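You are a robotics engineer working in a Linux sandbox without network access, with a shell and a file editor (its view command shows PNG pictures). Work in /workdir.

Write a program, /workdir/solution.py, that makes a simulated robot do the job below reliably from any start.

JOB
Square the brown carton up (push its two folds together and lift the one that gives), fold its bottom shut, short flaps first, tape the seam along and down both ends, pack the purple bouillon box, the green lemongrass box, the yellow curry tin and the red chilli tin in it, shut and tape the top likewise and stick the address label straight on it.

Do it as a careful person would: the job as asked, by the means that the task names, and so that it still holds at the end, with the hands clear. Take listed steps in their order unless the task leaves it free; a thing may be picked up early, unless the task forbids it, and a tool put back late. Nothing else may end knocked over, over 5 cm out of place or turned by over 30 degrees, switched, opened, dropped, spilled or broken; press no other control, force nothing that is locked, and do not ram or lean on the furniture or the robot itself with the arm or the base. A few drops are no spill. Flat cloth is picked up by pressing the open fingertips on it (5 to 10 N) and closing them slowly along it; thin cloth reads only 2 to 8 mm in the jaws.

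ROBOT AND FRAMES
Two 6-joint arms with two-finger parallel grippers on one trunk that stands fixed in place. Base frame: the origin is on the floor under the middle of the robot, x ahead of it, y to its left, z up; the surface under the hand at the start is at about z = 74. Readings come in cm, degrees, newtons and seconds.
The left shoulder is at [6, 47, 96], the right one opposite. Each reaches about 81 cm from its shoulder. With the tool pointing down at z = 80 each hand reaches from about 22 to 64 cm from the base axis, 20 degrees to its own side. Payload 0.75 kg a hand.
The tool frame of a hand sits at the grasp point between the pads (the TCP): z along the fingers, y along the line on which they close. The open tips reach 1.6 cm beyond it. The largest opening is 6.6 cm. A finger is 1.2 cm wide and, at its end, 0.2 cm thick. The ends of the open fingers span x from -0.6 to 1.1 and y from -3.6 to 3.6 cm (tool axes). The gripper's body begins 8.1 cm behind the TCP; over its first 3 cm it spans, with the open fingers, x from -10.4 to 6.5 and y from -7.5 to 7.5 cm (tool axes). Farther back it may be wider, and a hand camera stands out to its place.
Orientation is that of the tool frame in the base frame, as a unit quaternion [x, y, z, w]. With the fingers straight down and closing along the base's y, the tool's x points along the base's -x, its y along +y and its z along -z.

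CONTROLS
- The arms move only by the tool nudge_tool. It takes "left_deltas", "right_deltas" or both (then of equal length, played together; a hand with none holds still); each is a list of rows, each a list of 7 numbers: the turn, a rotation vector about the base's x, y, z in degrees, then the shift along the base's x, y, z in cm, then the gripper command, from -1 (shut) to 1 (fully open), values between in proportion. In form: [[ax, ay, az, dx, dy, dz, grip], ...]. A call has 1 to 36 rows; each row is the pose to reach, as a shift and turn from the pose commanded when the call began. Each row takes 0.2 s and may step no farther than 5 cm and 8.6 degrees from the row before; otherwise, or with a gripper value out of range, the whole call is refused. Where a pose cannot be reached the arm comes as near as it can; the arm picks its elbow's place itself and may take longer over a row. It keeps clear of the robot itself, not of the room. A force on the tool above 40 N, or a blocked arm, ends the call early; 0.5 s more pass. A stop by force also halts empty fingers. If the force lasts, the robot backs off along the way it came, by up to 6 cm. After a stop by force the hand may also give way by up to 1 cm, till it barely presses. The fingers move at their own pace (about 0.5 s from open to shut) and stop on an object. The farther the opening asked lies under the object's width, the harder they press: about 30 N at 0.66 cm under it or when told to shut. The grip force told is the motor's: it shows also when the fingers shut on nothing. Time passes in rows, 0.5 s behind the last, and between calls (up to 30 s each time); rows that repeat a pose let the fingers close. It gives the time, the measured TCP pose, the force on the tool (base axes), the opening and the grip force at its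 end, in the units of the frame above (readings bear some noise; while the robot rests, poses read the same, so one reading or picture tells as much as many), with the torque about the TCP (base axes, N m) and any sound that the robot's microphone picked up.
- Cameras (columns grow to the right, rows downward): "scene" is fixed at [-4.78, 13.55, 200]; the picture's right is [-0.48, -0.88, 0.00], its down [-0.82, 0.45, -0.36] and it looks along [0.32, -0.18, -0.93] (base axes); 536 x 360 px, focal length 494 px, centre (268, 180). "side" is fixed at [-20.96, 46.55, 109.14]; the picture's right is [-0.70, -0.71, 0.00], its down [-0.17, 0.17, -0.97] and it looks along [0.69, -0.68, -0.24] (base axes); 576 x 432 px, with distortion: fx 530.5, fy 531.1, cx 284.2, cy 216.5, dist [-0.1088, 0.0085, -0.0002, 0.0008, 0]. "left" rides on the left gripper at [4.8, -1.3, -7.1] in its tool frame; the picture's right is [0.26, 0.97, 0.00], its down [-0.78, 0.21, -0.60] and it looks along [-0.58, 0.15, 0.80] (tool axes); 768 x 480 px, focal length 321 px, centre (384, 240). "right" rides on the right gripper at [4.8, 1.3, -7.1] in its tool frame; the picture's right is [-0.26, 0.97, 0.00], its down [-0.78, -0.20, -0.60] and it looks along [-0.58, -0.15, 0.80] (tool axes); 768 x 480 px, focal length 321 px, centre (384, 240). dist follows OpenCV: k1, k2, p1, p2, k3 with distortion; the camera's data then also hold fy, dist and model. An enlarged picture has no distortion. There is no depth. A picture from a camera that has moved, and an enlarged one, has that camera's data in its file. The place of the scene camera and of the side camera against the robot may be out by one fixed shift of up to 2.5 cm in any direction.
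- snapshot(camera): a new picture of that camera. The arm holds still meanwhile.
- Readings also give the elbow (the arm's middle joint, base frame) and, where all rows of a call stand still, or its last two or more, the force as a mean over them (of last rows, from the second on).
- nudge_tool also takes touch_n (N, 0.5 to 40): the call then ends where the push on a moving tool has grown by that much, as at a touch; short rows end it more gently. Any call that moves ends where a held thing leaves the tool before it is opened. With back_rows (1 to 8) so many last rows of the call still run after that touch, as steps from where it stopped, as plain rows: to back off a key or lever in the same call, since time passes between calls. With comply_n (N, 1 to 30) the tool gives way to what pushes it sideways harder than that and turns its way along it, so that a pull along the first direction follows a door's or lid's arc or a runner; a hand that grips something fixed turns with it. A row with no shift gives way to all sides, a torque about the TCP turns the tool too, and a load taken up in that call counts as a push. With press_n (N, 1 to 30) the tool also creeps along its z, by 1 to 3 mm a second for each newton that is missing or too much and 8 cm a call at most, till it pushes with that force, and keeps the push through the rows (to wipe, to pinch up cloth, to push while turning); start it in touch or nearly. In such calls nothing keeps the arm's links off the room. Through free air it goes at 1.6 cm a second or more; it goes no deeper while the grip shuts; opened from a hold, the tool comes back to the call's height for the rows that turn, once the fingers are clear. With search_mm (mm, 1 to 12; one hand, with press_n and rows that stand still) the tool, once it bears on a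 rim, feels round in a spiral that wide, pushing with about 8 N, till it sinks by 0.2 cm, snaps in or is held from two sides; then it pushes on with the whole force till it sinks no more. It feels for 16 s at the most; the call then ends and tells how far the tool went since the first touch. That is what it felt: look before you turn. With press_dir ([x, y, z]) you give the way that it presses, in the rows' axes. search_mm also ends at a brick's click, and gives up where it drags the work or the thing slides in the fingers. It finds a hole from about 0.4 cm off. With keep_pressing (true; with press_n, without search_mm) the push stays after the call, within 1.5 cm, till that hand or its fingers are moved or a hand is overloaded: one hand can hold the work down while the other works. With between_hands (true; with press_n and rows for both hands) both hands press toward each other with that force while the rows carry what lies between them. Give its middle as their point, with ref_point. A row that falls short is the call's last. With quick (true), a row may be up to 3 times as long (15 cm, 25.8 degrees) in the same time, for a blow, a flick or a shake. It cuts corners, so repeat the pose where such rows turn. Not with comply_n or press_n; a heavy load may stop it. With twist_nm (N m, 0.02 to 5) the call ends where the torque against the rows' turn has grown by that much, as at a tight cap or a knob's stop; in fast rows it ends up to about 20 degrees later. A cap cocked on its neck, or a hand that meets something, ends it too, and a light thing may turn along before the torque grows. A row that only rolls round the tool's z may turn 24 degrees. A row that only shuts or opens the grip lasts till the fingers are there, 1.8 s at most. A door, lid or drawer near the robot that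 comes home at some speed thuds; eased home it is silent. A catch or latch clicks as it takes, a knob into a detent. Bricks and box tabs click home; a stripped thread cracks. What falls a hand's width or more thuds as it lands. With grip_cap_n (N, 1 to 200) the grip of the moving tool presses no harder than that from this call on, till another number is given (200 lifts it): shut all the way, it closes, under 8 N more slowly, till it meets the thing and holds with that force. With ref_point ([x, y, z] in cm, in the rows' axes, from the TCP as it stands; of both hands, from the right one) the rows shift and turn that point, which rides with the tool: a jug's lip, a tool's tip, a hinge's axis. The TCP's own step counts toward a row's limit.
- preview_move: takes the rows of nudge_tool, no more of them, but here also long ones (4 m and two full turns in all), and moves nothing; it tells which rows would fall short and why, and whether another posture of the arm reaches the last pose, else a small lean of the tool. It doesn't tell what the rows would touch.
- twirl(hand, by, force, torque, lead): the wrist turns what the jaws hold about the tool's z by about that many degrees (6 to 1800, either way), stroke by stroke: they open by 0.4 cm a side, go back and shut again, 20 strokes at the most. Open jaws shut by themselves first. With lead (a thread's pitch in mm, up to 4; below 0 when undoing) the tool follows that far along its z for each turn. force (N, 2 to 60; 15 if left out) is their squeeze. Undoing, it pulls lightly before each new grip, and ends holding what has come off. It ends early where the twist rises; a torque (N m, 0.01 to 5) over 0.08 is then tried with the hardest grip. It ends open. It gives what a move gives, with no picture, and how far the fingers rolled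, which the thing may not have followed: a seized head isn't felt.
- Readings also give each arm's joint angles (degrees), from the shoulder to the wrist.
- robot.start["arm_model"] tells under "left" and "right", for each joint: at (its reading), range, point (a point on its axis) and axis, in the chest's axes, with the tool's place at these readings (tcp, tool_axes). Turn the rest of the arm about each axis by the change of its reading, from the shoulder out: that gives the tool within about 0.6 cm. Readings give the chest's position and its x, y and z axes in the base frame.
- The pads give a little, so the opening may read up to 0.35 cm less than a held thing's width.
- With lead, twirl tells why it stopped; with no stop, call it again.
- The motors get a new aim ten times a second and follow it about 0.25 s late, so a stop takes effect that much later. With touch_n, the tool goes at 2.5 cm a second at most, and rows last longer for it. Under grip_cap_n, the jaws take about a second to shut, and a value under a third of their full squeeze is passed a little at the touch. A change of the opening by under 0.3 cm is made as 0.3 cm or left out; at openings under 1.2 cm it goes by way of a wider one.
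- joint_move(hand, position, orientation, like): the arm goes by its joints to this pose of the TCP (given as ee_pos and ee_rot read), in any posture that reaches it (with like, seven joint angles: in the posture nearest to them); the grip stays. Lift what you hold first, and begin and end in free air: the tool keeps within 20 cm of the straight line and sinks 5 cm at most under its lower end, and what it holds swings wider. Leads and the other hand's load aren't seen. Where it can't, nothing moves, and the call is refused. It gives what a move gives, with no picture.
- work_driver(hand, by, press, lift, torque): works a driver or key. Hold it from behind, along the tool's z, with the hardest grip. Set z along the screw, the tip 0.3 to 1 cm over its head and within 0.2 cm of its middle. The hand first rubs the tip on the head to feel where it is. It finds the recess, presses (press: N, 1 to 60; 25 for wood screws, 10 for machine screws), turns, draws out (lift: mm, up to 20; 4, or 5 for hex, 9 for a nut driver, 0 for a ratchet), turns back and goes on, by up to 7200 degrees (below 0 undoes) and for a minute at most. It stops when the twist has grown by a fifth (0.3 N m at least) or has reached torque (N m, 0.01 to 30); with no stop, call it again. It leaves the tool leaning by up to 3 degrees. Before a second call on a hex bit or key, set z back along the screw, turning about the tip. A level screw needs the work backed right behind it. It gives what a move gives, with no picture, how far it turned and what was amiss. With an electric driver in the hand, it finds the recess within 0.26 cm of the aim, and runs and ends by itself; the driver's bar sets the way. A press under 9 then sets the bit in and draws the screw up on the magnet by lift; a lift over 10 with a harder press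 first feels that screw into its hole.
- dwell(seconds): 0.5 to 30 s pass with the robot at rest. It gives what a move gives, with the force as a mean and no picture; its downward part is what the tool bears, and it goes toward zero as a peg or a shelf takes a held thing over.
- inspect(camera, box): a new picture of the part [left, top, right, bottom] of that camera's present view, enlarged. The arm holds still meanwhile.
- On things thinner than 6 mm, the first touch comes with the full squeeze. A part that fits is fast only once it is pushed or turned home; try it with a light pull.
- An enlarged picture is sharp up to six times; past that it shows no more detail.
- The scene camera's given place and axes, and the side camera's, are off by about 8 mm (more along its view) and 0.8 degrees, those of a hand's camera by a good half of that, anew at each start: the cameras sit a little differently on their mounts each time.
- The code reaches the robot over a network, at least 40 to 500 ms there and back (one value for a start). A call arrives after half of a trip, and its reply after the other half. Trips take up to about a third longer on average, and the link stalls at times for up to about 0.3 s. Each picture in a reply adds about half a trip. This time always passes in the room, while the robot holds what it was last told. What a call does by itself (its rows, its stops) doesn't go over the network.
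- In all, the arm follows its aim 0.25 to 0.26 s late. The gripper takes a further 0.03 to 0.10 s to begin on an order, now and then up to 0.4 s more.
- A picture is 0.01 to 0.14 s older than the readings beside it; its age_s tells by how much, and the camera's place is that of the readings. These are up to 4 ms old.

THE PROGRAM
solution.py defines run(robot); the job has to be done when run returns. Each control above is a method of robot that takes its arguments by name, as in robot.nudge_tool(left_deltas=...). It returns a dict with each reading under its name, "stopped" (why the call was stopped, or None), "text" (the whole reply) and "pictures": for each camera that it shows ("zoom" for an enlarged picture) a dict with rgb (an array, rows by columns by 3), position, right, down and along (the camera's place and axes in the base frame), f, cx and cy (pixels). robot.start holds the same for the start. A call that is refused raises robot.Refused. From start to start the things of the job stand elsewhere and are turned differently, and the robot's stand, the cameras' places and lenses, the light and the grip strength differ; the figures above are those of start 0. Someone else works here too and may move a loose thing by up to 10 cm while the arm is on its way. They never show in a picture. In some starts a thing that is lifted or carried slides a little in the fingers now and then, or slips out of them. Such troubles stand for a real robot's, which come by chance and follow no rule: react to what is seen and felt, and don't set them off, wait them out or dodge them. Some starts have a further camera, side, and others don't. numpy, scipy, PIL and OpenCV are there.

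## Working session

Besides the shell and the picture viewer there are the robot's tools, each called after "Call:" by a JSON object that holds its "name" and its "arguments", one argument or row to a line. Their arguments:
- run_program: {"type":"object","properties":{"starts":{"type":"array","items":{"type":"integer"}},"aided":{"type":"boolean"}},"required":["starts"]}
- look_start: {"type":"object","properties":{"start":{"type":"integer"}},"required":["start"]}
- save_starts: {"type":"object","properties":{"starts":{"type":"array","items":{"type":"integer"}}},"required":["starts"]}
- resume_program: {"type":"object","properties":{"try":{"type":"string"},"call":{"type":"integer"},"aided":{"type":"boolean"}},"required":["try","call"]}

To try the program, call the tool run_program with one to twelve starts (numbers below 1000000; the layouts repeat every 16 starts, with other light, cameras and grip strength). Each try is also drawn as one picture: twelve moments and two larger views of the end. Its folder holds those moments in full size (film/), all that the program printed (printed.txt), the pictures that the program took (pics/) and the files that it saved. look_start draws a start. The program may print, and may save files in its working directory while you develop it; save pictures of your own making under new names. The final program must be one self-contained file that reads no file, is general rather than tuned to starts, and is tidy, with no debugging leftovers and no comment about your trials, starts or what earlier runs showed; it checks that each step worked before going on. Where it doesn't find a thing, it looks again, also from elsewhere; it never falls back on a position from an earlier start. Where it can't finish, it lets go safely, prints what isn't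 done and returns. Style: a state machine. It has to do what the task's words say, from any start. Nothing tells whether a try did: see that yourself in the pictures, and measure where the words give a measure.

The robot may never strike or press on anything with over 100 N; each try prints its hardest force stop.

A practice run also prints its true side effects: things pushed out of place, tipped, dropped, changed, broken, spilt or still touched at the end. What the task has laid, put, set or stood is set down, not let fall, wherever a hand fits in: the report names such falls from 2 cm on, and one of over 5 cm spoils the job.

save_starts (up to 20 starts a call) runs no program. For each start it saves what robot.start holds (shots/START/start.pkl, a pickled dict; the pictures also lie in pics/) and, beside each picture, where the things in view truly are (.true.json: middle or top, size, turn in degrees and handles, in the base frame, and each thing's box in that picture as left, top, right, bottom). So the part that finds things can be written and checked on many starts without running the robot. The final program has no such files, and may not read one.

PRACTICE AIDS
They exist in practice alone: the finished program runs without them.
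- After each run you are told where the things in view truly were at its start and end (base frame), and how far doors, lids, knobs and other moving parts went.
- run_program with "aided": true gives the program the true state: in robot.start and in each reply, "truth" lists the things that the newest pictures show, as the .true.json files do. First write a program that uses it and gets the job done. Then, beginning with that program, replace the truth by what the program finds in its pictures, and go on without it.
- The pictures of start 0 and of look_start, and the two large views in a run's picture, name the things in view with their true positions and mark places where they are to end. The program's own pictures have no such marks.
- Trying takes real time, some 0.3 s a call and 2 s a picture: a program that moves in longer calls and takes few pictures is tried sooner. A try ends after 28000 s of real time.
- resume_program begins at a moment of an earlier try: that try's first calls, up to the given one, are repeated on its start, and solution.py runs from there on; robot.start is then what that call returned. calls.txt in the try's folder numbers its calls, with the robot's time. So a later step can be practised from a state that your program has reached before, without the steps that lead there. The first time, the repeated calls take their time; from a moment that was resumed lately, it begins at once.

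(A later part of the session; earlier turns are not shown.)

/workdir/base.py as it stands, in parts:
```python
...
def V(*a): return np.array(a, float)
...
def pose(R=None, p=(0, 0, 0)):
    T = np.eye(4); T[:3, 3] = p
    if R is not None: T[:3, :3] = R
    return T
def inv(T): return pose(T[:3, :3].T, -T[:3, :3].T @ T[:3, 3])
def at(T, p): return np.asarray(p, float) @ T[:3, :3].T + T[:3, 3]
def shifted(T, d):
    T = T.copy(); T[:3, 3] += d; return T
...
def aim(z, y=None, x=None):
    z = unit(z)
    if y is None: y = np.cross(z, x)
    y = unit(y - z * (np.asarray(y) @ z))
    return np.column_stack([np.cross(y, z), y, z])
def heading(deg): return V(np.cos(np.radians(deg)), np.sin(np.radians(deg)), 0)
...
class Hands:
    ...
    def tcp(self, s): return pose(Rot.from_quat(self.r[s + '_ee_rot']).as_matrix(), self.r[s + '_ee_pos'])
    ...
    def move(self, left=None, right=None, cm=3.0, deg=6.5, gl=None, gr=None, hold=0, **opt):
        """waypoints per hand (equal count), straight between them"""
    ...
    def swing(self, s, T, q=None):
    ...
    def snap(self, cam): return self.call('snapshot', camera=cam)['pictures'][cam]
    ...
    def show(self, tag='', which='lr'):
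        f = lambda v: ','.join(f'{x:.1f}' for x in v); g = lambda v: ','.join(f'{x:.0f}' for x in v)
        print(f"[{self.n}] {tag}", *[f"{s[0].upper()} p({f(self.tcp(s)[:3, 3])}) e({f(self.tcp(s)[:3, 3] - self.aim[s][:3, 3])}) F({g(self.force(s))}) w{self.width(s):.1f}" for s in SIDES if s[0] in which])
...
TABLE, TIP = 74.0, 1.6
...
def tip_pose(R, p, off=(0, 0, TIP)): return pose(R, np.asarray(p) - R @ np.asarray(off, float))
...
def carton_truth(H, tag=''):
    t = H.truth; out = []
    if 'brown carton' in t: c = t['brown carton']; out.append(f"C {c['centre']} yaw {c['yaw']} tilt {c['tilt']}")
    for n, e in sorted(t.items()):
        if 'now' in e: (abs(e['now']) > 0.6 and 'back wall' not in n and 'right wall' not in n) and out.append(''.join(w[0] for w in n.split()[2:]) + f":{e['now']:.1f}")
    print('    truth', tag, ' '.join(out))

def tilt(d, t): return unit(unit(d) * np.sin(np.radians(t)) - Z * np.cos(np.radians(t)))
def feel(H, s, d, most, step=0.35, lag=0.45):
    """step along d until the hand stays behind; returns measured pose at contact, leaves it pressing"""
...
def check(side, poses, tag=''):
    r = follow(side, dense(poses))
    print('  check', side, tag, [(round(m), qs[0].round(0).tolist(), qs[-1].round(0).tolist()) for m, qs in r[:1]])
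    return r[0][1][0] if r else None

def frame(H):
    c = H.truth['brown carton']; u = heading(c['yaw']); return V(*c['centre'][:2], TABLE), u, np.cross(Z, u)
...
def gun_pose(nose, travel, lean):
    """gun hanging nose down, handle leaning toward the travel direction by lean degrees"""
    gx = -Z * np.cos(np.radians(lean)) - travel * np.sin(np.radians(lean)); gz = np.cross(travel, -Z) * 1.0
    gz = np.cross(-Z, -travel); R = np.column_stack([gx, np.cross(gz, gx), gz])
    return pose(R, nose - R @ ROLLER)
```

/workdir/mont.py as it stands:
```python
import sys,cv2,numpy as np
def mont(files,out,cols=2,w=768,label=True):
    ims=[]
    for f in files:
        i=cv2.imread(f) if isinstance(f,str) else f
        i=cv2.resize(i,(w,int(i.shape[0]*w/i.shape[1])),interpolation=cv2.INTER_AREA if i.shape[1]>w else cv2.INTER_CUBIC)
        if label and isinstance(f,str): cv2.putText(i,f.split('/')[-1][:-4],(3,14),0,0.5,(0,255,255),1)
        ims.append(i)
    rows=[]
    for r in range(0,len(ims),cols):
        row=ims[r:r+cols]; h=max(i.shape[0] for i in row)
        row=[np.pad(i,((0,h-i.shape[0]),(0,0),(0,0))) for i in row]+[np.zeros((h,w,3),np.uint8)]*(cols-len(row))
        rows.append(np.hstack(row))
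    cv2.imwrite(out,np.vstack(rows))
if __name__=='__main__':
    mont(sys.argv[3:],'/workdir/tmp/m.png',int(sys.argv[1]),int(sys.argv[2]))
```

View /workdir/tmp/m.png

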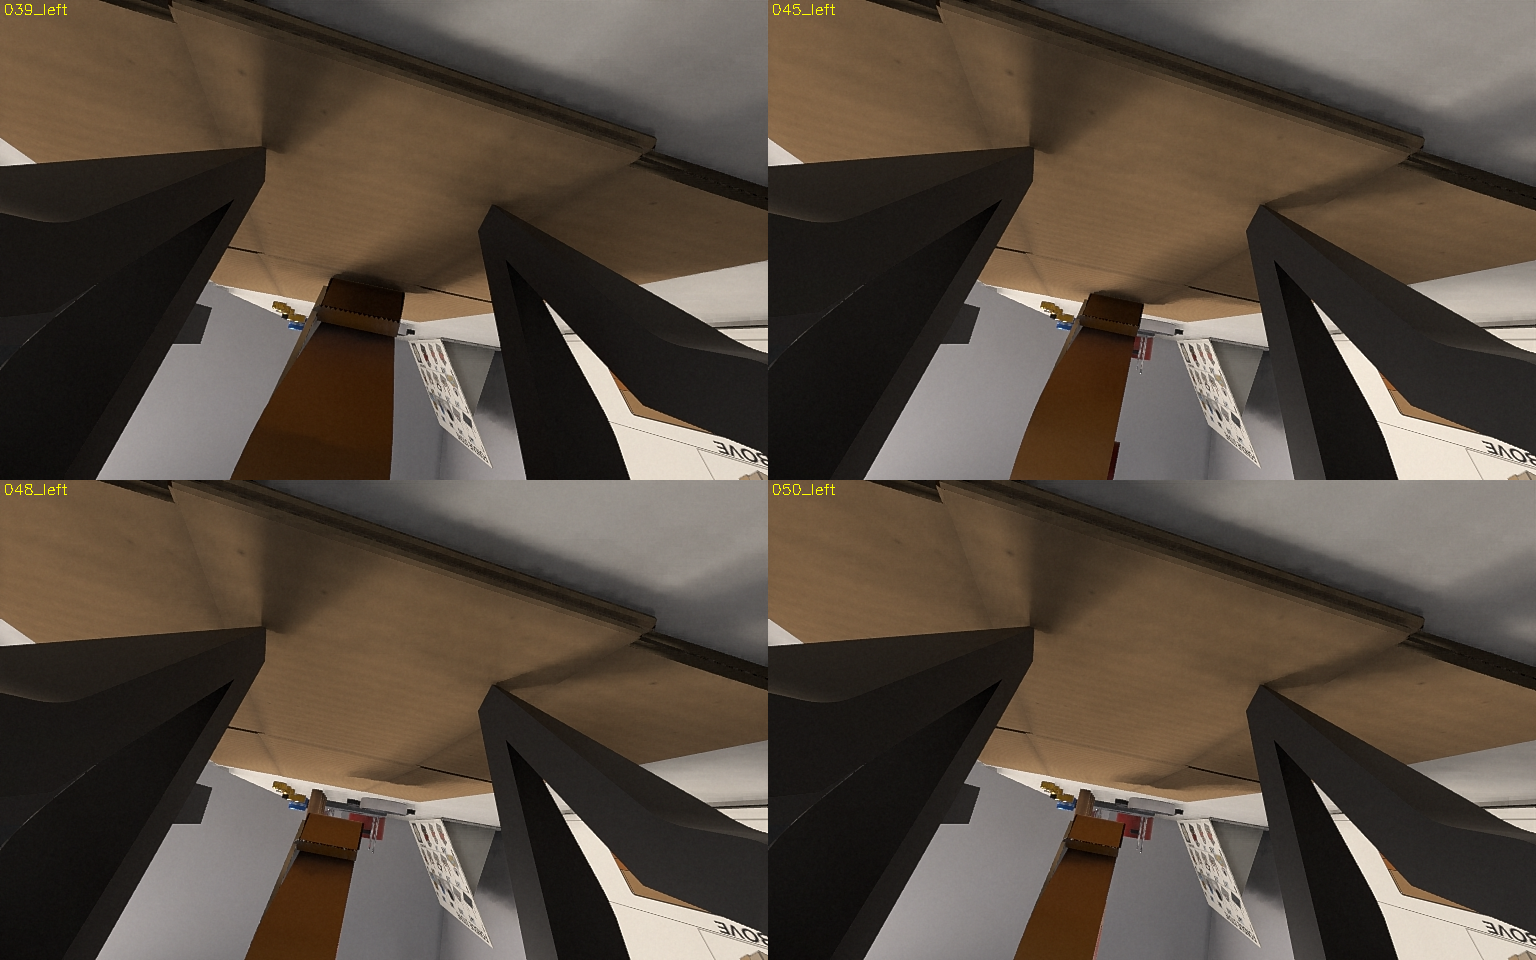

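```bash
cd /workdir && tail -3 runs/029_start2/calls.txt && cat > solution.py <<'EOF'
import sys; sys.path.insert(0,'/workdir')
from base import *
def gun(H,tag=''):
    g=H.truth.get('red tape gun'); print('   gun',tag,g and {k:v for k,v in g.items() if k in('centre','handles')}, 'expected',at(H.tcp('right')@inv(K),V(0,0,0)),'M',H.r['right_moment'])
def run(robot):
    global K
    H=Hands(robot)
    K=np.array([[0.75,-0.04,0.66,-13.75],[-0.07,0.99,0.13,-1.97],[-0.66,-0.14,0.74,-1.11],[0,0,0,1]]); K[:3,:3]=Rot.from_matrix(K[:3,:3]).as_matrix()
    u=heading(-96); v=np.cross(Z,u); o=V(41.9,-12.8,74)
    N=lambda s,z,lean=0: gun_pose(o+u*s+Z*(z+1.2+1.2),u,lean)@K
    H.move(right=N(6,2),free=False,cm=2,deg=4)
    for z in (-0.5,-1.3,-2,-2.7):
        H.move(right=N(6,z),free=False,hold=1,cm=0.5); H.show(z,'r')
    H.snap('left'); gun(H)
    for s in (8,12):
        H.move(right=N(s,-2.7),free=False,hold=1,cm=0.5); H.show(s,'r'); gun(H)
    H.move(right=N(14,3),free=False,hold=1,cm=0.5); H.show('up','r'); H.snap('left'); gun(H)
EOF
```

```text
37 58.9 s snapshot
38 61.7 s nudge_tool
39 62.0 s snapshot
```

Call:
{"name": "resume_program", "arguments": {
  "try": "029_start2",
  "call": 38,
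  "aided": true
}}

```text
start 2: the program ran to its end; ended at 79 s after 10 calls; force stops 0; side effects: kit carton left is still touched; kit gun is still touched; picture: runs/030_start2/film.png
truly, at the start (base frame, cm): brown carton middle [41.9, -12.8, 74.2], turned -96.0 degrees; purple bouillon box middle [27.1, 11.5, 75.6], turned -2.0 degrees; brown carton inside top [37.4, -12.4, 81.8], turned -96.0 degrees; green lemongrass box middle [29.8, 23.0, 75.7], turned 155.0 degrees; yellow curry tin middle [44.5, 10.6, 75.9], turned -79.0 degrees; red chilli tin middle [46.4, 19.6, 75.8], turned -160.0 degrees; address label middle [55.1, 8.5, 81.5], turned -84.0 degrees; brown carton left bottom flap middle [33.8, -8.4, 74.8], turned to 0.0 degrees (shut 90.0, open 0.0); brown carton front bottom flap middle [33.1, -11.9, 74.2], turned to 0.0 degrees (shut 90.0, open 0.0); brown carton left wall middle [42.3, -9.4, 74.8], turned to 2.0 degrees (shut 90.0, open 0.0); brown carton back bottom flap middle [31.4, -26.8, 75.1], turned to 0.0 degrees (shut 90.0, open 0.0); brown carton back wall middle [40.2, -27.7, 75.1], turned to 178.0 degrees (shut 90.0, open 0.0); brown carton right bottom flap middle [31.4, -30.3, 74.4], turned to -0.0 degrees (shut 90.0, open 0.0); brown carton left top flap middle [50.7, -10.3, 74.8], turned to 0.0 degrees (shut 90.0, open 0.0); brown carton front top flap middle [50.7, -13.8, 74.2], turned to 0.0 degrees (shut 90.0, open 0.0); brown carton right wall middle [39.8, -31.3, 74.4], turned to 2.0 degrees (shut 90.0, open 0.0)
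truly, at the end (base frame, cm): brown carton middle [42.0, -13.1, 74.2], turned -97.0 degrees; purple bouillon box middle [27.1, 11.5, 75.6], turned -2.0 degrees; brown carton inside top [37.6, -12.6, 81.8], turned -97.0 degrees; green lemongrass box middle [29.8, 23.0, 75.7], turned 155.0 degrees; yellow curry tin middle [44.5, 10.6, 75.9], turned -79.0 degrees; red chilli tin middle [46.4, 19.6, 75.8], turned -160.0 degrees; address label middle [55.1, 8.5, 81.5], turned -84.0 degrees; brown carton left wall middle [42.4, -9.6, 74.8], turned to 2.0 degrees (shut 90.0, open 0.0); brown carton left bottom flap middle [34.0, -8.6, 74.8], turned to 0.0 degrees (shut 90.0, open 0.0); brown carton left top flap middle [50.9, -10.6, 74.8], turned to 0.0 degrees (shut 90.0, open 0.0); brown carton front bottom flap middle [33.2, -12.1, 74.2], turned to 0.0 degrees (shut 90.0, open 0.0); brown carton front top flap middle [50.9, -14.1, 74.2], turned to 0.0 degrees (shut 90.0, open 0.0); red tape gun middle [40.8, -22.3, 94.2], turned -122.0 degrees; label feeder middle [57.6, 8.7, 77.7], turned -84.0 degrees; brown carton back wall middle [40.3, -28.0, 75.1], turned to 178.0 degrees (shut 90.0, open 0.0); brown carton back bottom flap middle [31.5, -27.0, 75.1], turned to 0.0 degrees (shut 90.0, open 0.0)
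truly, parts that move: brown carton left bottom flap turns from 90 (shut) to 0 (open) degrees: 0 at the start, 0 to 0 on the way, 0 at the end; brown carton front bottom flap turns from 90 (shut) to 0 (open) degrees: 0 at the start, 0 to 0 on the way, 0 at the end; brown carton left wall turns from 90 (shut) to 0 (open) degrees: 2 at the start, 2 to 2 on the way, 2 at the end; brown carton back bottom flap turns from 90 (shut) to 0 (open) degrees: 0 at the start, 0 to 0 on the way, 0 at the end; brown carton back wall turns from 90 (shut) to 0 (open) degrees: 178 at the start, 178 to 178 on the way, 178 at the end; brown carton right bottom flap turns from 90 (shut) to 0 (open) degrees: -0 at the start, -0 to -0 on the way, -0 at the end; brown carton left top flap turns from 90 (shut) to 0 (open) degrees: 0 at the start, 0 to 0 on the way, 0 at the end; brown carton front top flap turns from 90 (shut) to 0 (open) degrees: 0 at the start, 0 to 0 on the way, 0 at the end
[2] -0.5 R p(40.3,-15.8,104.1) e(-0.2,-0.2,0.3) F(0,0,-0) w2.2
[3] -1.3 R p(40.4,-15.7,104.1) e(-0.1,-0.1,1.1) F(0,2,5) w2.2
[4] -2 R p(40.5,-15.5,104.0) e(0.0,0.0,1.7) F(1,3,10) w2.2
[5] -2.7 R p(40.6,-15.4,104.0) e(0.1,0.2,2.4) F(1,4,16) w2.2
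   gun  {'centre': [42.3, -14.0, 90.5], 'handles': [[42.2, -15.5, 99.9]]} expected [ 42.58 -13.37  90.33] M [-0.49, 0.14, -0.17]
[7] 8 R p(40.3,-17.5,104.0) e(-0.0,0.1,2.4) F(3,5,8) w2.2
   gun  {'centre': [42.1, -15.9, 90.6], 'handles': [[42.0, -17.6, 99.9]]} expected [ 42.28 -15.27  90.42] M [-0.25, -0.11, -0.08]
[8] 12 R p(39.9,-21.6,104.1) e(0.0,-0.1,2.5) F(3,6,8) w2.2
   gun  {'centre': [41.7, -20.0, 90.6], 'handles': [[41.6, -21.6, 100.0]]} expected [ 41.84 -19.38  90.45] M [-0.31, -0.18, -0.12]
[9] up R p(39.6,-23.7,107.7) e(-0.0,-0.1,0.4) F(1,1,-9) w2.2
   gun  {'centre': [40.8, -22.3, 94.2], 'handles': [[41.1, -23.8, 103.5]]} expected [ 41.03 -21.71  94.01] M [-0.02, -0.09, 0.11]
```

```bash
cd /workdir && python3 mont.py 2 640 $(ls runs/030_start2/pics/*left.png | tail -2)
```

```text
(no output)
```

View /workdir/tmp/m.png

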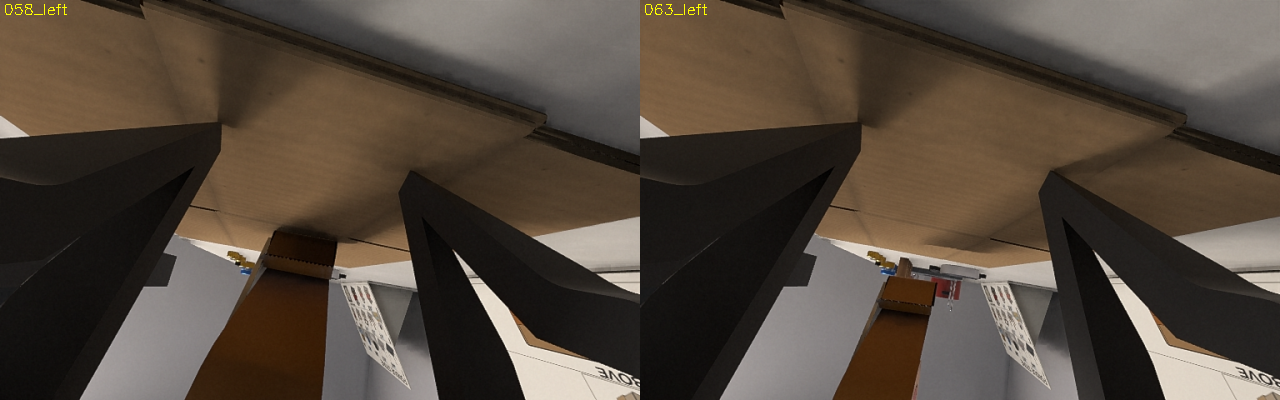

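```bash
cd /workdir && cat > solution.py <<'EOF'
import sys; sys.path.insert(0,'/workdir')
from base import *
def gun(H,tag=''):
    g=H.truth.get('red tape gun'); print('   gun',tag,g and {k:v for k,v in g.items() if k in('centre','handles')}, 'expected',at(H.tcp('right')@inv(K),V(0,0,0)),'M',H.r['right_moment'])
def run(robot):
    global K
    H=Hands(robot)
    K=np.array([[0.75,-0.04,0.66,-13.75],[-0.07,0.99,0.13,-1.97],[-0.66,-0.14,0.74,-1.11],[0,0,0,1]]); K[:3,:3]=Rot.from_matrix(K[:3,:3]).as_matrix()
    u=heading(-97); v=np.cross(Z,u); o=V(42,-13.1,74)
    N=lambda s,z,lean=0: gun_pose(o-u*3.5+v*s+Z*(z+1.0+1.2),v,lean)@K
    RL=aim(tilt(u,35),x=-u); Lp=o-9.8*u-v*2
    check('right',[H.tcp('right'),N(1,3),N(1,0),N(9,0)])
    H.move(left=[shifted(H.tcp('left'),Z*3),tip_pose(RL,Lp+Z*3),tip_pose(RL,Lp-Z*0.1)],free=False,cm=1)
    H.move(right=N(1,3),free=False,cm=2,deg=4)
    for z in (-0.5,-1.3,-2):
        H.move(right=N(1,z),free=False,hold=1,cm=0.5); H.show(z,'r')
    H.snap('left'); gun(H)
    for s in (3,5,8):
        H.move(right=N(s,-2),free=False,hold=1,cm=0.5); H.show(s,'r'); gun(H)
    H.move(right=N(9,3),free=False,hold=1,cm=0.5); H.show('up','r'); H.snap('left'); gun(H)
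EOF
```

```text
(no output)
```

Call:
{"name": "resume_program", "arguments": {
  "try": "029_start2",
  "call": 38,
  "aided": true
}}

```text
start 2: the program ran to its end; ended at 85 s after 11 calls; force stops 0; side effects: kit carton left bottom is still touched; kit gun is still touched; picture: runs/031_start2/film.png
truly, at the start (base frame, cm): brown carton middle [41.9, -12.8, 74.2], turned -96.0 degrees; purple bouillon box middle [27.1, 11.5, 75.6], turned -2.0 degrees; brown carton inside top [37.4, -12.4, 81.8], turned -96.0 degrees; green lemongrass box middle [29.8, 23.0, 75.7], turned 155.0 degrees; yellow curry tin middle [44.5, 10.6, 75.9], turned -79.0 degrees; red chilli tin middle [46.4, 19.6, 75.8], turned -160.0 degrees; address label middle [55.1, 8.5, 81.5], turned -84.0 degrees; brown carton left bottom flap middle [33.8, -8.4, 74.8], turned to 0.0 degrees (shut 90.0, open 0.0); brown carton front bottom flap middle [33.1, -11.9, 74.2], turned to 0.0 degrees (shut 90.0, open 0.0); brown carton left wall middle [42.3, -9.4, 74.8], turned to 2.0 degrees (shut 90.0, open 0.0); brown carton back bottom flap middle [31.4, -26.8, 75.1], turned to 0.0 degrees (shut 90.0, open 0.0); brown carton back wall middle [40.2, -27.7, 75.1], turned to 178.0 degrees (shut 90.0, open 0.0); brown carton right bottom flap middle [31.4, -30.3, 74.4], turned to -0.0 degrees (shut 90.0, open 0.0); brown carton left top flap middle [50.7, -10.3, 74.8], turned to 0.0 degrees (shut 90.0, open 0.0); brown carton front top flap middle [50.7, -13.8, 74.2], turned to 0.0 degrees (shut 90.0, open 0.0); brown carton right wall middle [39.8, -31.3, 74.4], turned to 2.0 degrees (shut 90.0, open 0.0)
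truly, at the end (base frame, cm): brown carton middle [42.6, -14.1, 74.2], turned -97.0 degrees; purple bouillon box middle [27.1, 11.5, 75.6], turned -2.0 degrees; brown carton inside top [38.2, -13.6, 81.8], turned -97.0 degrees; green lemongrass box middle [29.8, 23.0, 75.7], turned 155.0 degrees; yellow curry tin middle [44.5, 10.6, 75.9], turned -79.0 degrees; red chilli tin middle [46.4, 19.6, 75.8], turned -160.0 degrees; address label middle [55.1, 8.5, 81.5], turned -84.0 degrees; brown carton left wall middle [43.0, -10.6, 74.8], turned to 2.0 degrees (shut 90.0, open 0.0); brown carton left bottom flap middle [34.6, -9.6, 74.8], turned to 0.2 degrees (shut 90.0, open 0.0); brown carton front bottom flap middle [33.8, -13.0, 74.2], turned to 0.0 degrees (shut 90.0, open 0.0); brown carton left top flap middle [51.5, -11.6, 74.8], turned to 0.2 degrees (shut 90.0, open 0.0); brown carton front top flap middle [51.4, -15.1, 74.2], turned to -0.0 degrees (shut 90.0, open 0.0); red tape gun middle [46.2, -10.2, 93.6], turned 147.0 degrees; label feeder middle [57.6, 8.7, 77.7], turned -84.0 degrees; brown carton back wall middle [40.9, -29.0, 75.1], turned to 178.0 degrees (shut 90.0, open 0.0); brown carton back bottom flap middle [32.1, -27.9, 75.1], turned to 0.0 degrees (shut 90.0, open 0.0)
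truly, parts that move: brown carton left bottom flap turns from 90 (shut) to 0 (open) degrees: 0 at the start, 0 to 0.2 on the way, 0.2 at the end; brown carton front bottom flap turns from 90 (shut) to 0 (open) degrees: 0 at the start, 0 to 0 on the way, 0 at the end; brown carton left wall turns from 90 (shut) to 0 (open) degrees: 2 at the start, 2 to 2.1 on the way, 2 at the end; brown carton back bottom flap turns from 90 (shut) to 0 (open) degrees: 0 at the start, 0 to 0 on the way, 0 at the end; brown carton back wall turns from 90 (shut) to 0 (open) degrees: 178 at the start, 178 to 178 on the way, 178 at the end; brown carton right bottom flap turns from 90 (shut) to 0 (open) degrees: -0 at the start, -0 to -0 on the way, -0 at the end; brown carton left top flap turns from 90 (shut) to 0 (open) degrees: 0 at the start, 0 to 0.2 on the way, 0.2 at the end; brown carton front top flap turns from 90 (shut) to 0 (open) degrees: 0 at the start, 0 to 0 on the way, -0 at the end
  check right  [(46, [45.0, -20.0, 120.0, -43.0, 47.0, 64.0], [26.0, 24.0, 72.0, 48.0, 69.0, -77.0])]
[3] -0.5 R p(40.3,-10.8,104.0) e(0.0,-0.3,0.4) F(1,-1,1) w2.2
[4] -1.3 R p(40.3,-10.6,103.9) e(0.0,-0.1,1.1) F(3,1,7) w2.2
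[5] -2 R p(40.3,-10.4,103.8) e(0.1,0.0,1.7) F(4,2,11) w2.2
   gun  {'centre': [38.2, -8.6, 90.4], 'handles': [[40.1, -8.8, 99.7]]} expected [38.29 -8.5  90.19] M [-0.16, -0.18, 0.11]
[7] 3 R p(42.0,-10.4,103.8) e(-0.2,0.3,1.7) F(-7,-1,4) w2.2
   gun  {'centre': [40.0, -8.6, 90.3], 'handles': [[41.8, -8.9, 99.7]]} expected [39.99 -8.51 90.18] M [0.27, -0.18, -0.1]
[8] 5 R p(44.0,-10.7,103.8) e(-0.2,0.3,1.7) F(-8,-2,4) w2.2
   gun  {'centre': [42.0, -8.9, 90.3], 'handles': [[43.8, -9.1, 99.7]]} expected [42.03 -8.76 90.15] M [0.3, -0.24, -0.11]
[9] 8 R p(47.0,-11.0,103.8) e(-0.2,0.3,1.7) F(-7,-4,4) w2.2
   gun  {'centre': [45.0, -9.2, 90.3], 'handles': [[46.8, -9.4, 99.7]]} expected [45.02 -9.06 90.15] M [0.27, -0.28, -0.1]
[10] up R p(48.5,-11.7,107.2) e(0.3,-0.2,0.0) F(-11,-3,-7) w2.2
   gun  {'centre': [46.2, -10.2, 93.6], 'handles': [[48.2, -10.3, 102.9]]} expected [ 46.18 -10.2   93.48] M [0.06, -0.17, -0.12]
```

```bash
cd /workdir && python3 mont.py 2 640 $(ls runs/031_start2/pics/*left.png | tail -2) $(ls runs/031_start2/film/*.png | tail -1)
```

```text
(no output)
```

View /workdir/tmp/m.png

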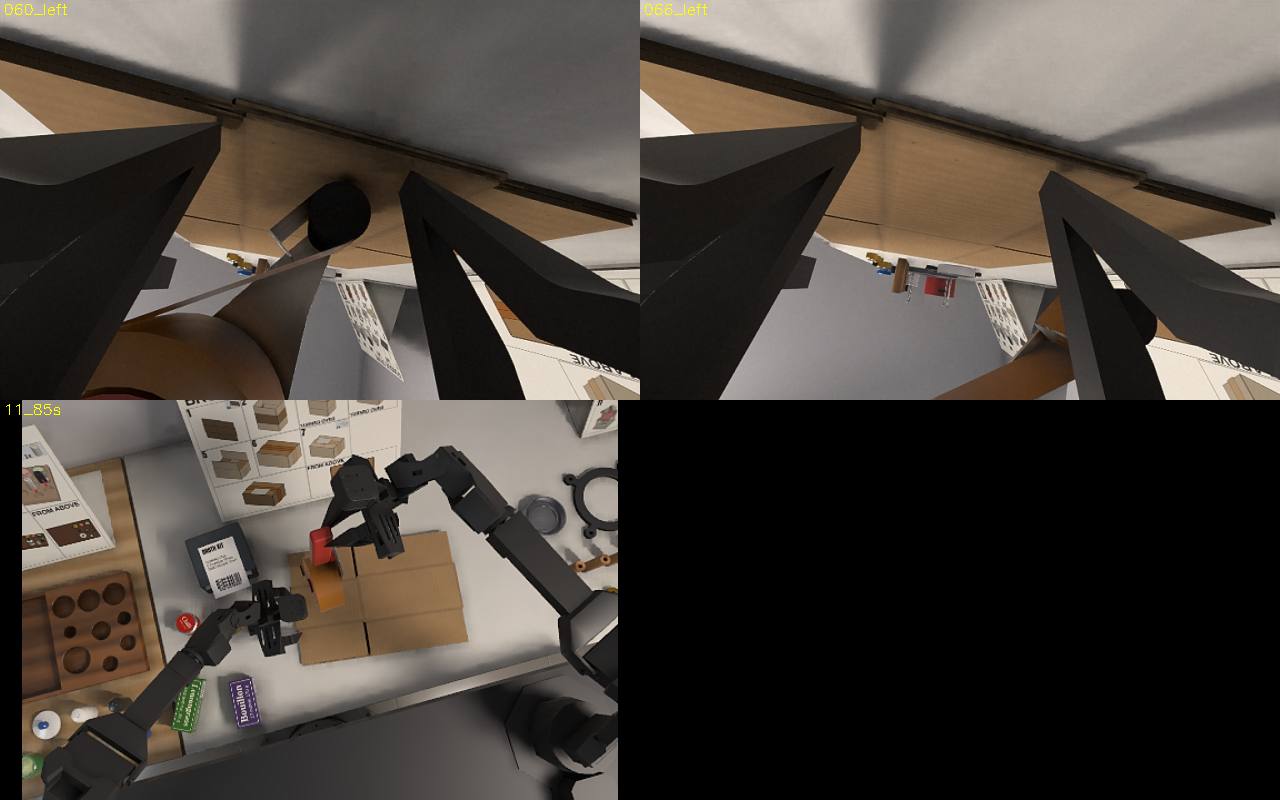

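```bash
cd /workdir
cat > solution.py <<'EOF'
import sys; sys.path.insert(0,'/workdir')
from base import *
def run(robot):
    H=Hands(robot)
    o,u,v=frame(H)
    RL=aim(tilt(u,35),x=-u); RR=aim(tilt(v,30),x=u)
    s=np.sign(-RR[2,1]); off=(0,3.3*s,TIP)
    Lp=o+2.5*u+1*v; Rp=o+13.5*u-14.5*v
    q=check('right',[tip_pose(RR,Rp+Z*8,off),tip_pose(RR,Rp-Z,off),tip_pose(RR,Rp+8*v+4*Z,off)])
    H.swing('right',tip_pose(RR,Rp+Z*12,off),q); H.swing('left',tip_pose(RL,Lp+Z*12))
    H.move(left=tip_pose(RL,Lp+Z*6),right=tip_pose(RR,Rp+Z*6,off))
    H.move(left=tip_pose(RL,Lp+Z*2.2),right=tip_pose(RR,Rp+Z*1.0,off),hold=1)
    TL=feel(H,'left',-Z,3); TR=feel(H,'right',-Z,3); H.show('touch')
    H.move(left=shifted(TL,-Z*1.5),free=False)
    o2,u,v=frame(H); d=(o2-o)@v+0.9
    def tip(r,phi): return shifted(TR,v*(d+14.5-5.1-r*np.cos(np.radians(phi)))+Z*(0.9+r*np.sin(np.radians(phi))))
    H.move(right=[shifted(TR,Z*0.35),shifted(TR,Z*0.35+v*(d+3.2))],cm=0.5,hold=1,free=False); H.show('in'); carton_truth(H)
    for way in (((6.1,5),(5.8,20),(5.5,35)),((5.3,50),(5.3,70)),((5.3,90),(5.3,110))):
        H.move(right=[tip(*w) for w in way],cm=0.5,hold=1,free=False); H.show(way[-1]); carton_truth(H)
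    H.move(right=[tip(5.5,60),tip(7,40)],left=shifted(TL,Z*7),cm=1); carton_truth(H)
    H.snap('scene')
    o,u,v=frame(H)
    RP=aim(tilt(v,40),x=-u); P=o+7*u-10.8*v+Z*0.35
    RG=aim(tilt(u,50),x=-u); G=o+7*u-5.3*v+Z*6
    q=check('right',[tip_pose(RP,P+Z*8),tip_pose(RP,P-Z)])
    arc=[pose(RG,G+15*(u*(np.cos(np.radians(a))-1)+Z*np.sin(np.radians(a)))) for a in range(0,111,5)]
    check('left',[H.aim['left']]+arc)
    H.move(gr=-1,right=shifted(H.aim['right'],Z*8-v*2))
    H.swing('right',tip_pose(RP,P+Z*10),q)
    H.move(right=tip_pose(RP,P+Z*5),left=pose(RG,G+Z*4-u*5))
    H.move(right=tip_pose(RP,P+Z*1.0),hold=1)
    TR=feel(H,'right',-Z,3); H.move(right=shifted(TR,-Z*0.6),left=pose(RG,G),free=False,cm=1.5); H.move(gl=-1,hold=3,free=False); H.show('pinch'); carton_truth(H)
    for k in (2,4,8,12,16,19,21):
        H.move(left=arc[k-1:k+1],cm=0.7,hold=1,free=False); H.show(k*5); carton_truth(H)
    H.snap('side')
    H.move(gl=1,hold=3,free=False); carton_truth(H)
EOF
```

```text
(no output)
```

Call:
{"name": "run_program", "arguments": {
  "starts": [8],
  "aided": true
}}

```text
start 8: the program ran to its end; ended at 59 s after 35 calls; force stops 0; side effects: kit carton back bottom is still touched; picture: runs/032_start8/film.png
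truly, at the start (base frame, cm): brown carton middle [43.1, -2.4, 74.2], turned -76.0 degrees; purple bouillon box middle [36.5, 14.4, 75.6], turned 177.0 degrees; brown carton inside top [38.8, -3.4, 81.8], turned -76.0 degrees; green lemongrass box middle [39.8, 23.9, 75.7], turned 159.0 degrees; yellow curry tin middle [52.4, 16.5, 75.9], turned -108.0 degrees; red chilli tin middle [52.5, 27.1, 75.8], turned 156.0 degrees; address label middle [62.8, 21.5, 81.5], turned -105.0 degrees; brown carton left bottom flap middle [34.1, -1.0, 74.8], turned to 0.0 degrees (shut 90.0, open 0.0); brown carton front bottom flap middle [34.5, -4.5, 74.2], turned to 0.0 degrees (shut 90.0, open 0.0); brown carton left wall middle [42.3, 1.0, 74.8], turned to 2.0 degrees (shut 90.0, open 0.0); brown carton back bottom flap middle [38.0, -19.0, 75.1], turned to 0.0 degrees (shut 90.0, open 0.0); brown carton back wall middle [46.6, -17.0, 75.1], turned to 178.0 degrees (shut 90.0, open 0.0); brown carton right bottom flap middle [39.2, -22.4, 74.4], turned to -0.0 degrees (shut 90.0, open 0.0); brown carton left top flap middle [50.6, 3.0, 74.8], turned to 0.0 degrees (shut 90.0, open 0.0); brown carton front top flap middle [51.8, -0.3, 74.2], turned to 0.0 degrees (shut 90.0, open 0.0); brown carton right wall middle [47.5, -20.4, 74.4], turned to 2.0 degrees (shut 90.0, open 0.0)
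truly, at the end (base frame, cm): brown carton middle [45.4, 0.1, 74.3], turned -58.0 degrees; purple bouillon box middle [36.5, 14.4, 75.6], turned 177.0 degrees; brown carton inside top [41.5, -2.4, 81.9], turned -58.0 degrees; green lemongrass box middle [39.8, 23.9, 75.7], turned 159.0 degrees; yellow curry tin middle [52.7, 17.1, 75.9], turned -112.0 degrees; red chilli tin middle [52.5, 27.1, 75.8], turned 156.0 degrees; address label middle [62.8, 21.5, 81.5], turned -105.0 degrees; brown carton front bottom flap middle [37.9, -4.6, 74.2], turned to 1.0 degrees (shut 90.0, open 0.0); brown carton back bottom flap middle [45.9, -17.3, 75.1], turned to -0.5 degrees (shut 90.0, open 0.0); brown carton left bottom flap middle [36.4, -1.5, 74.8], turned to -0.6 degrees (shut 90.0, open 0.0); brown carton right bottom flap middle [48.1, -20.1, 74.4], turned to 0.9 degrees (shut 90.0, open 0.0); brown carton back wall middle [53.4, -12.6, 75.2], turned to 178.0 degrees (shut 90.0, open 0.0); brown carton left wall middle [43.5, 3.1, 74.9], turned to 2.0 degrees (shut 90.0, open 0.0); brown carton front top flap middle [52.9, 4.8, 74.5], turned to 1.2 degrees (shut 90.0, open 0.0); brown carton back top flap middle [60.9, -7.9, 75.4], turned to -0.9 degrees (shut 90.0, open 0.0); brown carton left top flap middle [50.7, 7.6, 75.1], turned to -1.1 degrees (shut 90.0, open 0.0)
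truly, parts that move: brown carton left bottom flap turns from 90 (shut) to 0 (open) degrees: 0 at the start, -0.6 to 0.1 on the way, -0.6 at the end; brown carton front bottom flap turns from 90 (shut) to 0 (open) degrees: 0 at the start, 0 to 1 on the way, 1 at the end; brown carton left wall turns from 90 (shut) to 0 (open) degrees: 2 at the start, 2 to 2 on the way, 2 at the end; brown carton back bottom flap turns from 90 (shut) to 0 (open) degrees: 0 at the start, -48.6 to 0 on the way, -0.5 at the end; brown carton back wall turns from 90 (shut) to 0 (open) degrees: 178 at the start, 178 to 178 on the way, 178 at the end; brown carton right bottom flap turns from 90 (shut) to 0 (open) degrees: -0 at the start, -0 to 0.9 on the way, 0.9 at the end; brown carton left top flap turns from 90 (shut) to 0 (open) degrees: 0 at the start, -1.1 to 0 on the way, -1.1 at the end; brown carton front top flap turns from 90 (shut) to 0 (open) degrees: 0 at the start, 0 to 1.4 on the way, 1.2 at the end
.7, -2.4, 74.3] yaw -73.0 tilt 1 bbf:-20.3 ftf:1.4 ltf:-0.9 lw:2.0 rbf:0.9
[14] (5.3, 70) L p(46.7,-2.9,77.0) e(2.2,0.9,1.5) F(1,3,10) w6.5 R p(42.4,-17.2,82.3) e(-0.4,-0.5,-0.8) F(-7,-8,-1) w6.6
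    truth  C [45.4, -1.7, 74.3] yaw -69.0 tilt 1 bbf:-38.0 ftf:1.4 ltf:-1.0 lw:2.0 rbf:0.9
[15] (5.3, 110) L p(47.1,-2.5,77.0) e(2.6,1.2,1.5) F(4,4,9) w6.6 R p(45.9,-16.3,82.5) e(-0.4,-0.4,-0.6) F(-10,-9,1) w6.6
    truth  C [46.3, -1.3, 74.2] yaw -63.0 tilt 0 bbf:-48.6 ftf:1.2 ltf:-1.0 lw:2.0 rbf:0.9
    truth  C [44.8, -0.4, 74.2] yaw -58.0 tilt 0 bbf:-21.8 ftf:1.3 ltf:-1.1 lw:2.0 rbf:0.7
  check right  [(35, [52.0, 20.0, 120.0, 95.0, -13.0, 10.0], [52.0, 35.0, 119.0, 45.0, -18.0, 62.0])]
  check left  [(17, [48.0, 46.0, 68.0, 27.0, 37.0, -45.0], [54.0, 5.0, 123.0, 56.0, 4.0, -59.0])]
[26] pinch L p(44.0,-8.9,79.9) e(-0.0,0.2,-0.1) F(-6,6,3) w0.0 R p(38.8,-11.8,76.2) e(0.2,0.3,0.6) F(-4,-6,13) w0.0
    truth  C [45.4, 0.0, 74.3] yaw -58.0 tilt 1 btf:-0.9 fbf:1.0 ftf:1.2 lw:2.0 rbf:0.9
[27] 10 L p(43.9,-8.8,82.3) e(0.0,0.2,-0.3) F(8,-10,-6) w0.0 R p(38.8,-11.8,76.2) e(0.2,0.3,0.6) F(-6,-7,12) w0.0
    truth  C [45.4, 0.0, 74.3] yaw -58.0 tilt 1 btf:-0.9 fbf:1.0 ftf:1.2 lw:2.0 rbf:0.9
[28] 20 L p(43.5,-8.2,84.9) e(-0.1,0.1,-0.3) F(7,-9,-5) w0.0 R p(38.8,-11.8,76.2) e(0.2,0.3,0.6) F(-4,-5,12) w0.0
    truth  C [45.4, 0.0, 74.3] yaw -58.0 tilt 1 btf:-0.9 fbf:1.0 ftf:1.2 lw:2.0 rbf:0.9
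[29] 40 L p(42.1,-6.0,89.5) e(-0.1,0.1,-0.2) F(7,-8,-5) w0.0 R p(38.9,-11.8,76.2) e(0.2,0.3,0.6) F(-4,-6,12) w0.0
    truth  C [45.4, 0.0, 74.3] yaw -58.0 tilt 1 fbf:1.0 ftf:1.2 ltf:-1.1 lw:2.0 rbf:0.9
[30] 60 L p(40.0,-2.5,93.0) e(-0.0,0.3,-0.0) F(6,-8,-2) w0.0 R p(38.9,-11.8,76.2) e(0.3,0.3,0.6) F(-4,-5,12) w0.0
    truth  C [45.4, 0.1, 74.3] yaw -58.0 tilt 1 btf:-0.9 fbf:1.0 ftf:1.2 lw:2.0 rbf:0.9
[31] 80 L p(37.3,1.6,94.9) e(-0.1,0.2,0.1) F(6,-8,-2) w0.0 R p(38.9,-11.8,76.2) e(0.3,0.4,0.6) F(-4,-5,12) w0.0
    truth  C [45.4, 0.1, 74.3] yaw -58.0 tilt 1 btf:-0.9 fbf:1.0 ftf:1.2 lw:2.0 rbf:0.9
[32] 95 L p(35.3,4.9,95.2) e(-0.1,0.2,0.3) F(5,-7,-2) w0.0 R p(38.9,-11.8,76.2) e(0.3,0.4,0.6) F(-3,-5,12) w0.0
    truth  C [45.4, 0.1, 74.3] yaw -58.0 tilt 1 btf:-0.9 fbf:1.0 ftf:1.2 lw:2.0 rbf:0.9
[33] 105 L p(33.9,7.0,94.8) e(-0.1,0.2,0.4) F(4,-7,-1) w0.0 R p(38.9,-11.7,76.2) e(0.3,0.4,0.6) F(-3,-5,12) w0.0
    truth  C [45.4, 0.1, 74.3] yaw -58.0 tilt 1 btf:-0.9 fbf:1.0 ftf:1.2 lw:2.0 rbf:0.9
    truth  C [45.4, 0.1, 74.3] yaw -58.0 tilt 1 btf:-0.9 fbf:1.0 ftf:1.2 ltf:-1.1 lw:2.0 rbf:0.9
```

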